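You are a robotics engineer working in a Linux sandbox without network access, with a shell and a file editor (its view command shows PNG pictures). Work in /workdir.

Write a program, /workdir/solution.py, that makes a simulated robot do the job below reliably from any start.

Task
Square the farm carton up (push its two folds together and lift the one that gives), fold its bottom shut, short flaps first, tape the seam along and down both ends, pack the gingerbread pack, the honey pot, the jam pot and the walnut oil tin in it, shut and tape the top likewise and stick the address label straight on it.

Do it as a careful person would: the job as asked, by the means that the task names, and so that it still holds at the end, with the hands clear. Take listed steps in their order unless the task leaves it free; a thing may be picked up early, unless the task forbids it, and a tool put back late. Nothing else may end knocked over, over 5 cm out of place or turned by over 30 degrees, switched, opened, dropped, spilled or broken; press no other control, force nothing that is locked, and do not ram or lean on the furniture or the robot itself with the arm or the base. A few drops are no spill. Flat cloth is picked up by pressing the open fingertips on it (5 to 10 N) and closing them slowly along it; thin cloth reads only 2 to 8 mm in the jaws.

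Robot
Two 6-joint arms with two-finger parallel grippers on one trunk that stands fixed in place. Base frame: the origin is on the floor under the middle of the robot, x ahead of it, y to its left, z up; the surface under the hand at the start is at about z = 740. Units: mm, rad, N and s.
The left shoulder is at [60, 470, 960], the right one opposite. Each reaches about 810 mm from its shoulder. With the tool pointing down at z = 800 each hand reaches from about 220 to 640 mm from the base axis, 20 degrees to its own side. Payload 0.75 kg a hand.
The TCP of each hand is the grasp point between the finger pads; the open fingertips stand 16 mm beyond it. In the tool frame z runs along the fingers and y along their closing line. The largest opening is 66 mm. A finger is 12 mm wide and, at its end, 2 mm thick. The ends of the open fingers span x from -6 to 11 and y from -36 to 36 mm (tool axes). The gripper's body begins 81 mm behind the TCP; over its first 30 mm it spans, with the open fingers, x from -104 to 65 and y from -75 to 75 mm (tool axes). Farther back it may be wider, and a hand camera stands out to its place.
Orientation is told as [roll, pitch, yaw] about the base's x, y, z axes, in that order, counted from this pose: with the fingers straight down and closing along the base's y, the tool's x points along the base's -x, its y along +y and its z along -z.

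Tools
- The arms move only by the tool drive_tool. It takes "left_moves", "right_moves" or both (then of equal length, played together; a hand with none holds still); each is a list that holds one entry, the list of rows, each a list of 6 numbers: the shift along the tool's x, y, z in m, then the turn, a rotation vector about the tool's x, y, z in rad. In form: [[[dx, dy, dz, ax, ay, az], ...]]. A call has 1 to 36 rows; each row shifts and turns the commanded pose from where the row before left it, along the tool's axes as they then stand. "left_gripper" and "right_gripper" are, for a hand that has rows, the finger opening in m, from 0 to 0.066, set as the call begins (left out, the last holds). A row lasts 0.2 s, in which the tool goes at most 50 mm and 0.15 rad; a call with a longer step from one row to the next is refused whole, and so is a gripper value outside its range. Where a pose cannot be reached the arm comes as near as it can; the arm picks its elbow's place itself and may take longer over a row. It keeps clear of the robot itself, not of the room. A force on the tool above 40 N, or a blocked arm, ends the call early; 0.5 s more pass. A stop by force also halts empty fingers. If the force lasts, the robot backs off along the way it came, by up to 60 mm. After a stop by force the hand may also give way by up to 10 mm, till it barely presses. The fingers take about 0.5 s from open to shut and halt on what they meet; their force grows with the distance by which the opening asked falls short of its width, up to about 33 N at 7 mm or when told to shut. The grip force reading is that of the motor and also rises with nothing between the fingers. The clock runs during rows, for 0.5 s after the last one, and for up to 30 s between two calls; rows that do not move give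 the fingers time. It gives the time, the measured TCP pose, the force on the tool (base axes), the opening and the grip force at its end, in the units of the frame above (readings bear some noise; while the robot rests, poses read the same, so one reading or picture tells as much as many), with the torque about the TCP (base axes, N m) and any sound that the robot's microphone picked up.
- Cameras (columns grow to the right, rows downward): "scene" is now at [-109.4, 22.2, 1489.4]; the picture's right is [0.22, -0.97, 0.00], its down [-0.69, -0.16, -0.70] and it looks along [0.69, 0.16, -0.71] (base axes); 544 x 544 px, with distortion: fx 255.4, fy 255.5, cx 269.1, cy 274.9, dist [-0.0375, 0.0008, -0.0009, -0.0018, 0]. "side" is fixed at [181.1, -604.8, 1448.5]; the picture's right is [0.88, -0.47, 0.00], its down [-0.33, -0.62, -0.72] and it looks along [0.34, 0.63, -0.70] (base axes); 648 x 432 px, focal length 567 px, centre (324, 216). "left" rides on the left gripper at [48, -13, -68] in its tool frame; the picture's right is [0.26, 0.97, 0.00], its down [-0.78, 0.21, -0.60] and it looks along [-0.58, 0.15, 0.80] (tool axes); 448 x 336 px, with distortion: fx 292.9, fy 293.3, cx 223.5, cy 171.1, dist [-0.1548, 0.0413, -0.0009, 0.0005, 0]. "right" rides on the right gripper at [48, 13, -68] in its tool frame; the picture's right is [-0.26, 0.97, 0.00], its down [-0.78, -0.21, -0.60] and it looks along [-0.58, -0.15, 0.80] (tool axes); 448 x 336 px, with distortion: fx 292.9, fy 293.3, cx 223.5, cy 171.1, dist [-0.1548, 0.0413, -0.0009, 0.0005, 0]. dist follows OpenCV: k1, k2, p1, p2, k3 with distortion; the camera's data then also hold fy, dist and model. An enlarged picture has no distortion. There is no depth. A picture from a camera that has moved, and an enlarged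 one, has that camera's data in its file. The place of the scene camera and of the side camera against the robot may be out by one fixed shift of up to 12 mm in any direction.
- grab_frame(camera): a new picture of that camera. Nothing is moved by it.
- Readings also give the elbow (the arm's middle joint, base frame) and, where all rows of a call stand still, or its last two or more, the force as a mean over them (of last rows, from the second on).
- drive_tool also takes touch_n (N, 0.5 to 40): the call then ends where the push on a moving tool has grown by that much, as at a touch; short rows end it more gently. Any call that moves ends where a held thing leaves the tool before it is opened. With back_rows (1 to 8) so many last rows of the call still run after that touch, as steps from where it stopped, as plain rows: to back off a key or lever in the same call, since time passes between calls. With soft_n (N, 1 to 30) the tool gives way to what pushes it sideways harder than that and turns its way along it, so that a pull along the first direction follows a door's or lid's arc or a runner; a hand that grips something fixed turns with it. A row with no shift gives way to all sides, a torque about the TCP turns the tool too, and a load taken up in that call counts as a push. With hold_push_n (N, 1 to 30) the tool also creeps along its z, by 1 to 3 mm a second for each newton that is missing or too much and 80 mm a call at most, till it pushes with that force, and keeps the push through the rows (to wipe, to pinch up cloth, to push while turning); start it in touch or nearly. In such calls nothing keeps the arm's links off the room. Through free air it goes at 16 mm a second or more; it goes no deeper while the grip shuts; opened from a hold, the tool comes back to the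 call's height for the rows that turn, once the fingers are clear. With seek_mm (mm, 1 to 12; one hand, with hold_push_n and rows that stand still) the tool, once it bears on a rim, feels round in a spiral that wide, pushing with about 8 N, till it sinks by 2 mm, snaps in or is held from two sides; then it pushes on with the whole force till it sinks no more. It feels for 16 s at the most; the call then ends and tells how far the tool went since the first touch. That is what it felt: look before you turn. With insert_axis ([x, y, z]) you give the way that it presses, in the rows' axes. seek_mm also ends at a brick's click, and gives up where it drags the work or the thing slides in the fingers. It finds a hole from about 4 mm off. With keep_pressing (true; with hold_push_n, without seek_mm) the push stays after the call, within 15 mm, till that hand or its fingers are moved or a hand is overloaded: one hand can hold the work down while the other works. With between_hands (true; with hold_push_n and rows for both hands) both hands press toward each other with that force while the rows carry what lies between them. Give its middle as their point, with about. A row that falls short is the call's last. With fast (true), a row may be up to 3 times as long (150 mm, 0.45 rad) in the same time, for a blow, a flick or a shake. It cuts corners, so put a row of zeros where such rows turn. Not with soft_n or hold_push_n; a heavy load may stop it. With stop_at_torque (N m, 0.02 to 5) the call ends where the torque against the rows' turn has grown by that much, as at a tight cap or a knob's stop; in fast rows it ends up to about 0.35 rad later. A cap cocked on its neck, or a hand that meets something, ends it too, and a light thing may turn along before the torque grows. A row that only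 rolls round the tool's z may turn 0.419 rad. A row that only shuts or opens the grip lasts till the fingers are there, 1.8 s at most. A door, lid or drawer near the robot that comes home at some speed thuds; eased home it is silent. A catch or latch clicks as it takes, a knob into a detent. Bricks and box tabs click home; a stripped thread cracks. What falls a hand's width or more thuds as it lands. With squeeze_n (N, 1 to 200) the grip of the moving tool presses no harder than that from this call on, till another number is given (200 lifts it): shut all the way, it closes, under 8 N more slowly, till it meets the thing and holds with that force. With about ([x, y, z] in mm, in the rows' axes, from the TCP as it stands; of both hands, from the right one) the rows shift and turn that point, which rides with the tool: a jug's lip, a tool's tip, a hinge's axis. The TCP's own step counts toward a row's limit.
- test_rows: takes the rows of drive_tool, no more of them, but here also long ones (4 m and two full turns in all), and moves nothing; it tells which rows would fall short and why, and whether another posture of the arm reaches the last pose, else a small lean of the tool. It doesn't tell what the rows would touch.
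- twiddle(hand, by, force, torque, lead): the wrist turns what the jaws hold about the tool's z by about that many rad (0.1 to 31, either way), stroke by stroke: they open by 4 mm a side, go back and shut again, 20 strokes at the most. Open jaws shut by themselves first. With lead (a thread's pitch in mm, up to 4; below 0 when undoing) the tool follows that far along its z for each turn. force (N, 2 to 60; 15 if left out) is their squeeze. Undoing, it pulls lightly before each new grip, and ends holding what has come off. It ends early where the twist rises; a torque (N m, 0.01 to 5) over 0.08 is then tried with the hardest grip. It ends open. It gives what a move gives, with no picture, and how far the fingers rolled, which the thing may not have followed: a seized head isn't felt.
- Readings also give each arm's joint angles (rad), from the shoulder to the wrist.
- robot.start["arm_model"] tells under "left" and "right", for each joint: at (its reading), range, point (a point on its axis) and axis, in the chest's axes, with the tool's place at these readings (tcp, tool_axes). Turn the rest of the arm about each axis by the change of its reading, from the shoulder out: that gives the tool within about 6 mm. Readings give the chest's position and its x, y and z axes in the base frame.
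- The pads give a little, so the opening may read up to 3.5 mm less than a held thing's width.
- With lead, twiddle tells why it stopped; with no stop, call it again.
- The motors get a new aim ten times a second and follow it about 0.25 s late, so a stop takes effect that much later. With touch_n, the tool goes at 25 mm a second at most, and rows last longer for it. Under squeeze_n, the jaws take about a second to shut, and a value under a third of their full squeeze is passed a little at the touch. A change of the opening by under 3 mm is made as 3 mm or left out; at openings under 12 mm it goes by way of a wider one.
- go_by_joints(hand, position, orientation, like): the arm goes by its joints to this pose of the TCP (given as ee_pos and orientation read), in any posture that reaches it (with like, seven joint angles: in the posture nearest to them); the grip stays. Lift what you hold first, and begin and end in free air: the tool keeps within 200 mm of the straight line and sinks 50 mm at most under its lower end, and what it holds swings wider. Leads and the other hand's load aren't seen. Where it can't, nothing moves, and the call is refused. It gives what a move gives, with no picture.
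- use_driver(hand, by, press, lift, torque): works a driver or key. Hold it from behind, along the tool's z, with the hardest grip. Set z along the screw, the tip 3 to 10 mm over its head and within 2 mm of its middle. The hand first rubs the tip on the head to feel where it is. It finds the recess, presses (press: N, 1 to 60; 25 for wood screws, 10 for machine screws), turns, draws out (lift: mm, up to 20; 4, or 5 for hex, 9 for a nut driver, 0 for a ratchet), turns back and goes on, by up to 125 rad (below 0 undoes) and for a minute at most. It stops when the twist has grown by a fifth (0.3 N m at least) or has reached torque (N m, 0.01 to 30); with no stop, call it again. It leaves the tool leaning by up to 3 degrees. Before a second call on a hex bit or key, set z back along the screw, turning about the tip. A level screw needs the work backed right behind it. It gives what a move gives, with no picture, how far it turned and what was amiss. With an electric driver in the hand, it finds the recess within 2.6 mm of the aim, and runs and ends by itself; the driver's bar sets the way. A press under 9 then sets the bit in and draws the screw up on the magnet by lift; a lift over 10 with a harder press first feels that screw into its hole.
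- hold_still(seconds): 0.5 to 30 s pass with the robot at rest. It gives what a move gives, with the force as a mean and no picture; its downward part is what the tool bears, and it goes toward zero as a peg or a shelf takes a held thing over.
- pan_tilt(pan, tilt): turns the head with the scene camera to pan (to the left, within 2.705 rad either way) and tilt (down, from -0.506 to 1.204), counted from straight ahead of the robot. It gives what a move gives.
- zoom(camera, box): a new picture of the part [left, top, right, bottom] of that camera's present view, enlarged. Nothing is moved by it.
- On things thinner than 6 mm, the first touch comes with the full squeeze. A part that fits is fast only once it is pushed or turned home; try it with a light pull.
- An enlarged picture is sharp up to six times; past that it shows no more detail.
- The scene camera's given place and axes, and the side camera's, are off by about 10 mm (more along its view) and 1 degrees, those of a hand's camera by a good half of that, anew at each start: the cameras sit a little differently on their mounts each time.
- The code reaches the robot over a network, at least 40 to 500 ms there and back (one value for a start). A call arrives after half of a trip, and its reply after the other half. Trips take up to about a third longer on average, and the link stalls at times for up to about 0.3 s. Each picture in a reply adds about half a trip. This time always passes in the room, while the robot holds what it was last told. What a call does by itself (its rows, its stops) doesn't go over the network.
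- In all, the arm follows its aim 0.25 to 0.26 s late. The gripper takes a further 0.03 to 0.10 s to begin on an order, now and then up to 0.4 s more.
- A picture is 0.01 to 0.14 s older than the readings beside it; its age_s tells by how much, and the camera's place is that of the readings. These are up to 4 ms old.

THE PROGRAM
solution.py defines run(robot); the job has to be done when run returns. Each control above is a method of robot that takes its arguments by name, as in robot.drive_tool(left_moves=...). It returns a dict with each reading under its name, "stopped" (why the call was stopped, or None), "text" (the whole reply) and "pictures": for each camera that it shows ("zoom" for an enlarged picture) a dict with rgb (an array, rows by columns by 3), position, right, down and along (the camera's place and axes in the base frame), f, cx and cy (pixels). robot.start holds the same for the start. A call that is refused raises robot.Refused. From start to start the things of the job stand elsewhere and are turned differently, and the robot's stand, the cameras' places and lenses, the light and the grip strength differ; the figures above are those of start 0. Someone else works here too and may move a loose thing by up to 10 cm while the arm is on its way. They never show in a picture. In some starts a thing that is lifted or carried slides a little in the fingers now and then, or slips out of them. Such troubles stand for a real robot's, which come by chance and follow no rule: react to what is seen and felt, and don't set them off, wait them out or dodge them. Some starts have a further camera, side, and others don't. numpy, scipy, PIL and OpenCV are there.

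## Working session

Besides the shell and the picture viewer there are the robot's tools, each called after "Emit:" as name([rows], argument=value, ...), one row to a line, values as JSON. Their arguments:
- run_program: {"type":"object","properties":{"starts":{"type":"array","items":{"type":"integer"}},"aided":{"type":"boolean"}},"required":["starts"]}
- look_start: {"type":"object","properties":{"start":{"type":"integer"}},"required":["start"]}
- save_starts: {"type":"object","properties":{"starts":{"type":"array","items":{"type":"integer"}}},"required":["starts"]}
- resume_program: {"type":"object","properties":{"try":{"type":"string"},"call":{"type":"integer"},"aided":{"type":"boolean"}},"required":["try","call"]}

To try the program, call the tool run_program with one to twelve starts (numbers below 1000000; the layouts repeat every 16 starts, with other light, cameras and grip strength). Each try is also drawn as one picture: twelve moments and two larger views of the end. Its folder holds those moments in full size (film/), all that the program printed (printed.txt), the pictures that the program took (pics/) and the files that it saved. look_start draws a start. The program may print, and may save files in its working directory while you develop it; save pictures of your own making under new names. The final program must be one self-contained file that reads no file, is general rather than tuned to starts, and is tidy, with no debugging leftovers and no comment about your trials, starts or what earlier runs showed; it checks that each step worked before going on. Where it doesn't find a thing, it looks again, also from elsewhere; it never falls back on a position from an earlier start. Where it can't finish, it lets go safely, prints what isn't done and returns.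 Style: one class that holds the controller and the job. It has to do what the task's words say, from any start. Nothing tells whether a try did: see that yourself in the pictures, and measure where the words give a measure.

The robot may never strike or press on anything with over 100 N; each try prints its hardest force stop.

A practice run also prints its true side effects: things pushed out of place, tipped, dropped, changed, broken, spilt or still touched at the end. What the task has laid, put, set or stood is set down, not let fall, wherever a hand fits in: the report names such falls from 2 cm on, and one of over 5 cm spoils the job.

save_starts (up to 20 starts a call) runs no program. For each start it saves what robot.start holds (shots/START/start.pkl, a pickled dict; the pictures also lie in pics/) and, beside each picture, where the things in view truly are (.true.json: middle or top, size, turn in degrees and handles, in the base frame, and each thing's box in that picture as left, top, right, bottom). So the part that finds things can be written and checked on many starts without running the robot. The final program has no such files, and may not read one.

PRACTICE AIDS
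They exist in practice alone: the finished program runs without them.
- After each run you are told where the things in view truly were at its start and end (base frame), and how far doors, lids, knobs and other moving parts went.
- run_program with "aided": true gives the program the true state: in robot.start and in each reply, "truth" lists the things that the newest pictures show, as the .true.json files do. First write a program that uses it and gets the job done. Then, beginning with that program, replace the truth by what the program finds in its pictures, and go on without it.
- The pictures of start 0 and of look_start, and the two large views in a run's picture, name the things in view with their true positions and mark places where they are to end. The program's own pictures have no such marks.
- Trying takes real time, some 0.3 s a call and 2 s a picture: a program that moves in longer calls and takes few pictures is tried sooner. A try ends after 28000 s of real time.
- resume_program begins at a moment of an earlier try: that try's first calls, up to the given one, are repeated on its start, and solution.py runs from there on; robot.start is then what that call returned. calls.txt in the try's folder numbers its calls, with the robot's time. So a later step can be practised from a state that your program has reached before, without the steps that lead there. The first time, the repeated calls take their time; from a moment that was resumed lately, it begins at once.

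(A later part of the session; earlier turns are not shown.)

```bash
cd /workdir && ls && ls sol dev && wc -l sol/*.py dev/*.py
```

```text
dev
pics
runs
shots
sol
solution.py
start0
tmp
dev:
b
calfit.py
design.py
dry.py
dry2.py
env.py
fit.py
fit2.py
fitcal.py
fric.py
harness.py
lay.pkl
layouts.py
lib.py
mk
mklay.py
mock.py
over.py
packopt.py
vis.py

sol:
a_head.py
b_see.py
c_find.py
d_room.py
m_control.py
n_calibrate.py
o_clear.py
p_square.py
r_tape.py
s_pack.py
t_label.py
y_job.py
   194 sol/a_head.py
   106 sol/b_see.py
   113 sol/c_find.py
    45 sol/d_room.py
   139 sol/m_control.py
    84 sol/n_calibrate.py
   207 sol/o_clear.py
   200 sol/p_square.py
    69 sol/r_tape.py
    99 sol/s_pack.py
    37 sol/t_label.py
    20 sol/y_job.py
    51 dev/calfit.py
    48 dev/design.py
    48 dev/dry.py
    23 dev/dry2.py
    13 dev/env.py
    36 dev/fit.py
    31 dev/fit2.py
    24 dev/fitcal.py
    13 dev/fric.py
   133 dev/harness.py
    15 dev/layouts.py
   189 dev/lib.py
    25 dev/mklay.py
    21 dev/mock.py
     5 dev/over.py
    45 dev/packopt.py
    19 dev/vis.py
  2052 total
```

```bash
cd /workdir && cat sol/a_head.py sol/b_see.py sol/c_find.py sol/d_room.py
```

```text
"""Squares up the farm carton, shuts and tapes it, packs it and sticks the label on.

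Poses are 4 x 4 matrices in the base frame; lengths are in mm, angles in degrees, joints in rad.
"""
import itertools
from contextlib import suppress

import cv2
import numpy as np
from scipy.optimize import least_squares, minimize
from scipy.spatial.transform import Rotation

SIDE = {"left": 1, "right": -1}
OTHER = {"left": "right", "right": "left"}
TABLE, HOVER, CARRY, DRAG = 740.0, 150.0, 985.0, 6

# The arm.
UPPER_ARM, FOREARM, HAND, ELBOW_BEND = 305.9, 300.0, 199.8, 0.196
JOINT_LOW = np.array([-3.054, -1.815, 0.035, -3.054, -1.833, -3.054])
JOINT_HIGH = np.array([3.054, 1.222, 3.107, 3.054, 2.199, 3.054])
JOINT_FRICTION = np.array([5.0, 10.5, 9.0, 6.0, 6.5, 5.0]) / 1000       # rad
FRICTION_BY_TORQUE = np.array([0, 1.2, 0, 0, 0, 0]) / 1000              # rad per N m
SAG_BY_OWN_WEIGHT = np.array([0, 3.2, 1.7, 0, 0, 0]) / 1000             # rad per N m
SAG_BY_LOAD = np.array([0, 5.0, 1.5, 23.0, 9.0, 60.0]) / 1000           # rad per N m

# How far the readings may be off: for each arm its six joints (degrees), its foot's place (mm) and tilt,
# then the scene camera's place and aim. The waist is off together with the forearm's roll.
ERROR_SPREAD = np.diag([0.25, 0.4, 0.4, 4, 1.2, 2.5, 3.5, 3.5, 1, 0.35, 0.35] * 2 + [10, 10, 15, 0.8, 0.8, 0.8])
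ERROR_SPREAD[[0, 11], [3, 14]] = -1.28
ARM_ERRORS, CAMERA_ERRORS = {"left": slice(0, 11), "right": slice(11, 22)}, slice(22, 28)

# Poses (x, y, z, lean, pitch, yaw) in which a hand shows its fingertips to the scene camera.
SHOWING = ((250, 150, 870, 30, 20, 0), (430, -60, 870, 60, 0, -50), (250, 150, 870, 60, -20, -50),
           (250, 150, 1100, 60, -20, -50), (250, -60, 870, 60, -20, -50), (250, 40, 1100, 30, 0, -50),
           (250, 260, 870, 0, 20, -50), (430, 260, 1100, 60, 20, -50), (250, -60, 1100, 30, 45, 0),
           (340, 260, 870, -30, 45, -50))
USUAL_POSTURE = (0.8, 0, 2, 0, 1, 0.8)

# The carton: half length and half width between the creases, wall height, flap length.
LONG, WIDE, WALL, FLAP = 110.0, 80.0, 111.0, 80.0

# The tape gun: where it is held, from its roller, and its weight (kg) with its place in the tool frame.
GUN_GRASP, GUN_LOAD, ROLLER = (-196, 33, 0), (0.45, (-55, 10, 45)), 12.5


class Failed(Exception):
    """A step of the job could not be done."""


class Stopped(Failed):
    """A move ended early, by force or because a held thing slipped."""


def shift(x=0.0, y=0.0, z=0.0):
    pose = np.eye(4)
    pose[:3, 3] = x, y, z
    return pose


def turn(axis, degrees):
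    i, j = {"x": (1, 2), "y": (2, 0), "z": (0, 1)}[axis]
    pose = np.eye(4)
    pose[i, i] = pose[j, j] = np.cos(np.radians(degrees))
    pose[j, i] = np.sin(np.radians(degrees))
    pose[i, j] = -pose[j, i]
    return pose


def place(x, y, z=TABLE, yaw=0.0):
    return shift(x, y, z) @ turn("z", yaw)


def at_height(pose, z):
    return shift(z=z - pose[2, 3]) @ pose


def yaw_of(pose):
    return np.degrees(np.arctan2(pose[1, 0], pose[0, 0]))


def wrap(degrees, period=360.0):
    return (degrees + period / 2) % period - period / 2


def sin(degrees):
    return np.sin(np.radians(degrees))


def cos(degrees):
    return np.cos(np.radians(degrees))


def apply(pose, points):
    return np.asarray(points, float) @ pose[:3, :3].T + pose[:3, 3]


def rotation_vector(pose):
    return Rotation.from_matrix(pose[:3, :3]).as_rotvec()


def blend(a, b, share):
    """The pose that lies by this share of the way from a to b."""
    pose = shift(*(a[:3, 3] + share * (b[:3, 3] - a[:3, 3])))
    pose[:3, :3] = a[:3, :3] @ Rotation.from_rotvec(share * rotation_vector(inv(a) @ b)).as_matrix()
    return pose


inv = np.linalg.inv
DOWN = np.diag([-1.0, 1.0, -1.0, 1.0])      # fingers down, closing along y, TCP at the origin
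TIP = DOWN @ shift(z=-16)                   # the same with the fingertips at the origin

# The things to pack, in their order: the hand, the size, the squeeze (N), the hand's pitch and the place on the
# carton's floor. The hand is too wide to reach the far end upright, so the pack is set there on its near edge.
FLOOR, TAPE_SPOT, BOX_SPOT = 8.0, place(352, -52), place(350, -2)
GOODS = {
    "gingerbread pack": ("left", (120, 48, 42), 5, 0, shift(40, -3) @ turn("y", -20) @ shift(24) @ turn("z", 90)),
    "honey pot": ("right", (52, 52, 58), 200, 8, shift(2, 30) @ turn("z", -90)),
    "jam pot": ("right", (52, 52, 58), 200, -4, shift(2, -30) @ turn("z", -90)),
    "walnut oil tin": ("left", (48, 30, 69), 200, 25, shift(-64)),
}


def arm_frames(hand, joints):
    """The frames after each of the six joints, and the tool pose."""
    a = np.degrees(joints) * [-SIDE[hand], 1, 1, -SIDE[hand], 1, -SIDE[hand]]
    links = (shift(60, 470 * SIDE[hand], 960), shift(),
             shift(UPPER_ARM * np.sin(ELBOW_BEND), 0, UPPER_ARM * np.cos(ELBOW_BEND)),
             shift(z=FOREARM), shift(), shift())
    frames = [np.eye(4)]
    for link, axis, angle in zip(links, "zyyzyz", a):
        frames.append(frames[-1] @ link @ turn(axis, angle))
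    return np.array(frames[1:]), frames[-1] @ shift(z=HAND)


def solve_arm(hand, pose, near, margin=0.04):
    """The joint angles for a tool pose that lie nearest to `near`, or None."""
    mirror = -SIDE[hand]
    wrist = pose[:3, 3] - HAND * pose[:3, 2] - (60, 470 * SIDE[hand], 960)
    cosine = (wrist @ wrist - UPPER_ARM ** 2 - FOREARM ** 2) / (2 * UPPER_ARM * FOREARM)
    if abs(cosine) > 0.985:
        return None
    bend = np.arccos(cosine)
    lean = (np.arctan2(np.hypot(*wrist[:2]), wrist[2])
            - np.arctan2(FOREARM * np.sin(bend), UPPER_ARM + FOREARM * np.cos(bend)))
    swing = np.arctan2(wrist[1], wrist[0])
    rest = (turn("z", np.degrees(swing)) @ turn("y", np.degrees(lean + bend))).T @ pose
    found = [np.array([mirror * swing, lean - ELBOW_BEND, bend + ELBOW_BEND,
                       mirror * np.arctan2(s * rest[1, 2], s * rest[0, 2]),
                       s * np.arccos(np.clip(rest[2, 2], -1, 1)),
                       mirror * np.arctan2(s * rest[2, 1], -s * rest[2, 0])]) for s in (1, -1)]
    found = [q for q in found if np.all(q > JOINT_LOW + margin) and np.all(q < JOINT_HIGH - margin)]
    return min(found, key=lambda q: np.abs(q - near).sum(), default=None)


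def arm_errors(errors, hand):
    """The offsets of the joints, and how the whole arm is displaced."""
    errors, shoulder = errors[ARM_ERRORS[hand]], shift(60, 470 * SIDE[hand], 960)
    tilt = shoulder @ turn("x", errors[9]) @ turn("y", errors[10]) @ shift(*-shoulder[:3, 3])
    return np.radians(errors[:6]), shift(*errors[6:9]) @ tilt


def true_tool(errors, hand, joints):
    """The tool pose at these joint readings."""
    offsets, foot = arm_errors(errors, hand)
    return foot @ arm_frames(hand, joints + offsets)[1]


def true_view(errors, picture):
    """A picture of the scene camera with the pose that it was truly taken from."""
    moved, turned = np.split(errors[CAMERA_ERRORS], 2)
    pose = shift(*(picture["position"] + moved))
    axes = np.column_stack([picture["right"], picture["down"], picture["along"]])
    pose[:3, :3] = cv2.Rodrigues(np.radians(turned))[0] @ axes
    return dict(picture, pose=pose)


def weight_torques(hand, joints, load):
    """The joint torques from the arm's own weight and from a load (kg, place in the tool frame)."""
    frames, tool = arm_frames(hand, joints)
    points = frames[:, :3, 3]
    axes = np.array([frame[:3, i] * (-SIDE[hand] if i == 2 else 1)
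                     for frame, i in zip(frames, (2, 1, 1, 2, 1, 2))])

    def torques(mass, centre, carriers):
        torque = np.sum(axes * np.cross(centre - points, (0, 0, -9.81e-3 * mass)), axis=1)
        return torque * (np.arange(6) < carriers)

    own = (torques(0.79, 0.3 * points[1] + 0.7 * points[2], 2)
           + torques(0.73, 0.38 * points[2] + 0.62 * points[3], 3)
           + torques(0.85, apply(tool, (-10, 0, -105)), 6))
    return own, torques(load[0], apply(tool, load[1]), 6)


NO_LOAD = (0.0, (0, 0, 0))


def project(picture, points):
    local = (np.asarray(points, float) - picture["pose"][:3, 3]) @ picture["pose"][:3, :3]
    return local[..., :2] / local[..., 2:] * picture["f"] + (picture["cx"], picture["cy"])


def on_level(picture, pixels, z):
    """Where the rays through these pixels meet the height z."""
    flat = (np.asarray(pixels, float) - (picture["cx"], picture["cy"])) / picture["f"]
    rays = np.concatenate([flat, np.ones_like(flat[..., :1])], -1) @ picture["pose"][:3, :3].T
    eye = picture["pose"][:3, 3]
    return eye + rays * (z - eye[2]) / rays[..., 2:]


def sample(image, pixels):
    pixels = np.asarray(pixels, np.float32)
    flat = pixels.reshape(len(pixels), -1, 2)
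    return cv2.remap(image, flat, None, cv2.INTER_LINEAR, borderValue=np.nan).reshape(pixels.shape[:-1])


def prism(lower, upper):
    """The side faces between two rings of points."""
    lower, upper = np.asarray(lower, float), np.asarray(upper, float)
    return np.stack([lower, np.roll(lower, -1, 0), np.roll(upper, -1, 0), upper], 1)


def rectangle(x0, x1, y0, y1, z):
    return np.array([(x0, y0, z), (x1, y0, z), (x1, y1, z), (x0, y1, z)], float)


def block(x0, x1, y0, y1, z0, z1):
    return np.concatenate([rectangle(x0, x1, y0, y1, z0), rectangle(x0, x1, y0, y1, z1)])


def drum(x, y, radius, z0, z1):
    return np.array([(x + radius * cos(a), y + radius * sin(a), z) for z in (z0, z1) for a in range(0, 360, 20)])


def shape(*parts):
    """Convex parts, each given by its corners, as one array."""
    return np.array([np.resize(part, (max(map(len, parts)), 3)) for part in parts])


def paint(picture, parts):
    """Where these convex parts cover the picture."""
    mask = np.zeros(picture["rgb"].shape[:2], np.uint8)
    for corners in np.round(project(picture, parts).clip(-2000, 2000) * 16).astype(np.int32):
        cv2.fillConvexPoly(mask, cv2.convexHull(corners), 1, shift=4)
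    return mask


def outline(picture, faces, spacing=5.0):
    """Points on the faces' outline in the picture: (corner, next corner, share between them), and the way out."""
    corners = project(picture, faces).reshape(-1, 2)
    first = np.arange(len(corners))
    second = first - first % 4 + (first + 1) % 4
    counts = (np.linalg.norm(corners[second] - corners, axis=1) / spacing).astype(int)
    first, second = np.repeat(first, counts), np.repeat(second, counts)
    share = np.concatenate([(np.arange(count) + 0.5) / count for count in counts])[:, None]
    along = corners[second] - corners[first]
    pixels = corners[first] + share * along
    normal = along[:, ::-1] * (1, -1) / np.linalg.norm(along, axis=1, keepdims=True)
    mask = paint(picture, faces).astype(np.float32)
    way = sample(mask, pixels - 1.6 * normal) - sample(mask, pixels + 1.6 * normal)
    keep = np.abs(way) > 0.7
    return first[keep], second[keep], share[keep], (normal * np.sign(way)[:, None])[keep]


def between(faces, first, second, share):
    corners = faces.reshape(-1, 3)
    return corners[first] + share * (corners[second] - corners[first])


def find_edges(image, pixels, normals, reach):
    """How far along each normal the image drops by a clear step, which is 1 or more; nan where it doesn't."""
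    steps = np.arange(-reach - 3, reach + 4)
    profile = sample(image, pixels[:, None] + steps[:, None] * normals[:, None])
    drop = profile[:, :-4] + profile[:, 1:-3] / 2 - profile[:, 3:-1] / 2 - profile[:, 4:]
    before, at, after = drop[:, :-2] / 1.5, drop[:, 1:-1] / 1.5, drop[:, 2:] / 1.5
    good = (at > 1) & (at >= before) & (at > after)
    best = np.argmax(np.where(good, np.minimum(at, 2) - np.abs(steps[3:-3]) / reach, -np.inf), axis=1)
    before, at, after, good = (values[np.arange(len(best)), best] for values in (before, at, after, good))
    return np.where(good, steps[3:-3][best] + (after - before) / np.maximum(2 * (2 * at - before - after), 1e-6), np.nan)


def shift_scores(image, pixels, normals, reach):
    """For each shift of an outline in the picture, up to `reach`, the share of it that lies on clear steps."""
    padded = np.pad(image, reach + 8, constant_values=np.nan)
    size = 2 * reach + 1
    score = np.zeros((size, size), np.float32)
    for pixel, normal in zip(np.clip(pixels, 0, np.array(image.shape[::-1]) - 1), normals):
        (u, v), (s, t) = (np.round(pixel + way * normal).astype(int) + 8 for way in (-2.5, 2.5))
        score += np.nan_to_num(np.clip(padded[v:v + size, u:u + size] - padded[t:t + size, s:s + size], -1, 1))
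    return score / max(1, len(pixels))


def finger_ends(width):
    """The last 30 mm of both fingers, in the tool frame."""
    return np.concatenate([prism(rectangle(-1.4, 8.9, s * width / 2, s * (width / 2 + 1.2), 16),
                                 rectangle(-12.3, 14.5, s * (width / 2 + 3.1), s * (width / 2 + 15), -14))
                           for s in (1, -1)])


def darkness(picture):
    return -np.minimum(picture["rgb"].max(2), 1.0) / 0.14


# Ranges of hue, saturation and brightness, all against the table's grey.
COLOURS = {
    "grey": [(-180, 180, 0, 0.16, 0.68, 1.4)],
    "white": [(-180, 180, 0, 0.2, 1.45, 9)],
    "dark": [(-180, 180, 0, 0.3, 0, 0.66)],
    "card": [(48, 70, 0.26, 0.64, 0.4, 1.7)],
    "orange": [(25, 48, 0.25, 9, 0.4, 9), (48, 56, 0.6, 9, 0.4, 9), (56, 62, 0.6, 9, 1.42, 9)],
    "yellow": [(73, 92, 0.55, 9, 0.95, 9)],
    "purple": [(-60, -22, 0.35, 9, 0.45, 9)],
    "green": [(98, 170, 0.13, 9, 0.2, 1.3)],
    "ink": [(78, 170, 0.15, 9, 0.3, 1.3)],
    "red": [(-8, 24, 0.6, 9, 0.4, 9)],
}

# How things are told: the colour, the parts that have it, and the turn after which they look the same.
LOOKS = {
    "gingerbread pack": ("orange", shape(block(-59, 59, -23, 23, 0, 43)), 180),
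    "walnut oil tin": ("green", shape(block(-22.5, 22.5, -13.7, 13.7, 1, 60)), 180),
    "honey pot": ("yellow", shape(drum(0, 0, 24.4, 48, 58)), 0),
    "jam pot": ("purple", shape(drum(0, 0, 24.4, 48, 58)), 0),
    "tape gun": ("red", shape(drum(35, 11, 37.5, 56, 56), block(-151, -26, -25, -3, 11, 47)), 360),
    "label": ("white", shape(rectangle(-50, 50, -32, 32, 75)), 180),
    "poster": ("white", shape(apply(turn("y", -63.5), rectangle(0, 302, -210, 210, 0))), 360),
    "flat carton": ("card", shape(block(-136, 136, -190, 190, 0, 10)), 180),
}

# What tells the two ways round apart: the feeder behind the label, the print on the carton's long wall.
MARKS = {"label": (("dark",), shape(block(-26, 92, -60, 60, 0, 75))),
         "flat carton": (("ink", "red"), shape(rectangle(-50, 50, -180, -10, 10)))}


def coloured(picture, *names):
    if "tint" not in picture:
        red, green, blue = np.log(picture["rgb"] + 0.02).transpose(2, 0, 1)
        picture["tint"] = np.dstack([np.degrees(np.arctan2(green - blue, red - green)),
                                     np.hypot(green - blue, red - green), picture["rgb"].max(2)])
    return np.any([cv2.inRange(picture["tint"], span[::2], span[1::2]) for name in names for span in COLOURS[name]], 0)


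def evidence_for(picture, own):
    """For each pixel: 1 where it is the thing's own, -1 on the table or the poster, a little less than 0 elsewhere."""
    against = np.where(coloured(picture, "grey", "white"), -1.0, np.where(coloured(picture, "dark"), 0.0, -0.3))
    return cv2.GaussianBlur(np.where(own, 1.0, against).astype(np.float32), (0, 0), 1.5)


def fit_shape(picture, evidence, parts_of, start, steps, rounds=(1, 0.3)):
    """The numbers near `start` for which the parts cover the most evidence, and how much they cover."""
    def loss(scaled):
        mask = paint(picture, parts_of(scaled * steps))
        return -cv2.mean(evidence, mask)[0] * cv2.countNonZero(mask)

    scaled = np.divide(start, steps)
    for size in rounds:
        simplex = np.vstack([scaled, scaled + size * np.eye(len(steps))])
        best = minimize(loss, scaled, method="Nelder-Mead",
                        options={"initial_simplex": simplex, "xatol": size / 25, "fatol": np.inf})
        scaled = best.x
    return scaled * steps, -best.fun


def agreement(picture, own, parts):
    """How well the parts and the coloured patches that they touch match, from 0 to 1; dark pixels may hide them."""
    mask = paint(picture, parts) > 0
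    patches = cv2.connectedComponents(np.uint8(own))[1]
    counts = np.bincount(patches[mask & own], minlength=patches.max() + 1)
    touched = (counts > 0.1 * counts.sum())[patches]
    hidden = mask & ~own & coloured(picture, "dark")
    return (mask & own).sum() / max(1, ((mask | touched) & ~hidden).sum() + 0.25 * hidden.sum())


def own_pixels(picture, colour, largest=np.inf):
    """The patches of that colour, each filled out to its hull, so that the print on them is included."""
    size = int(picture["f"] / 200) | 1
    own = cv2.morphologyEx(cv2.medianBlur(np.uint8(coloured(picture, colour)), 5), cv2.MORPH_CLOSE, np.ones((size, size)))
    for contour in cv2.findContours(own, cv2.RETR_EXTERNAL, cv2.CHAIN_APPROX_SIMPLE)[0]:
        if cv2.contourArea(contour) < largest:
            cv2.fillConvexPoly(own, cv2.convexHull(contour), 1)
    return own > 0


def find_thing(picture, name, near=None):
    """The thing's pose on the table and how well it matches; the search starts at `near` or at each patch."""
    colour, parts, period = LOOKS[name]
    middle = parts[0].mean(0)
    own = own_pixels(picture, colour, 3 * (np.ptp(parts[0], axis=0).max() * picture["f"] / 750) ** 2)
    starts = []
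    if near is None:
        _, _, stats, centres = cv2.connectedComponentsWithStats(np.uint8(own))
        for area, centre in zip(stats[1:, 4], on_level(picture, centres[1:], TABLE + middle[2])):
            expected = paint(picture, parts[:1] - middle + centre).sum()
            if 150 < centre[0] < 950 and abs(centre[1]) < 750 and 0.25 * expected < area < 2.5 * expected:
                starts += [[place(*centre[:2], TABLE, yaw) @ shift(*-middle[:2]) for yaw in range(0, period or 1, 30)]]
    else:
        starts = [[near]]
    evidence, found = evidence_for(picture, own), []
    steps = np.array([np.ptp(parts[0], axis=0).max() / 10] * 2 + [10] * (period > 0))

    def parts_of(numbers):
        return apply(place(*numbers[:2], TABLE, *numbers[2:]), parts)

    for poses in starts:
        tries = [fit_shape(picture, evidence, parts_of, (*pose[:2, 3], yaw_of(pose))[:len(steps)], steps, (1,))
                 for pose in poses]
        numbers = fit_shape(picture, evidence, parts_of, max(tries, key=lambda fit: fit[1])[0], steps, (0.5, 0.15))[0]
        found.append((place(*numbers[:2], TABLE, *numbers[2:]), agreement(picture, own, parts_of(numbers))))
    pose, match = max(found, key=lambda fit: fit[1], default=(None, 0.0))
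    if name in MARKS and match:
        colours, mark = MARKS[name]
        marked = coloured(picture, *colours)
        pose = max(pose, pose @ turn("z", 180), key=lambda way: marked[paint(picture, apply(way, mark)) > 0].sum())
    return pose, match


# The room that things take up, as blocks about their poses on the table.
BULK = {name: [(-size[0] / 2, size[0] / 2, -size[1] / 2, size[1] / 2, -20, size[2])] for name, (_, size, *_) in GOODS.items()}
BULK.update({
    "tape gun": [(-153, -20, -30, 0, -20, 48), (-21, 91, -45, 66, -20, 58), (60, 155, -63, -20, -20, 58)],
    "label": [(-26, 92, -60, 60, -20, 75), (-50, 50, -32, 32, 70, 76)],
    "poster": [(max(0, z) / 2 - 4, 185, -210, 210, z - 20, z + 20) for z in range(0, 270, 20)],
    "platform": [(-300, 180, -620, 620, 75, 93)],
})


def lattice(x0, x1, y0, y1, z0, z1, spacing=22):
    axes = [np.linspace(a, b, int(np.ceil((b - a) / spacing)) + 1) for a, b in ((x0, x1), (y0, y1), (z0, z1))]
    return np.stack(np.meshgrid(*axes), -1).reshape(-1, 3)


def hand_points(opening=0.0):
    """Points all over a hand, in the tool frame: the fingers, their rail, and the cameras on either side."""
    fingers = [(x * (6 + 0.3 * back), side * (opening / 2 + 1 + y * 0.4 * back), 16 - back)
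               for back in range(0, 80, 15) for x in (-1, 0, 1) for y in (0, 1) for side in (1, -1)]
    return np.concatenate([fingers, lattice(-20, 20, -77, 77, -103, -73), lattice(38, 66, -25, 25, -92, -62),
                           lattice(-115, -60, -22, 22, -142, -95)])


def gap(points, things):
    """How far the nearest of the points is from the things (name: pose); below 0 if it is inside."""
    nearest = np.inf
    for name, pose in things.items():
        blocks = np.array(BULK[name], float)
        local = apply(inv(pose), points).reshape(-1, 1, 3)
        beyond = np.maximum(blocks[:, ::2] - local, local - blocks[:, 1::2])
        nearest = min(nearest, (np.linalg.norm(beyond.clip(0), axis=2) + beyond.max(2).clip(None, 0)).min())
    return nearest


def swept(poses, points):
    return np.concatenate([apply(pose, points) for pose in poses])


def distance(a, b):
    return np.linalg.norm(a[:3, 3] - b[:3, 3])


FLAT_POINTS = lattice(-136, 136, -190, 190, 5, 5)
```

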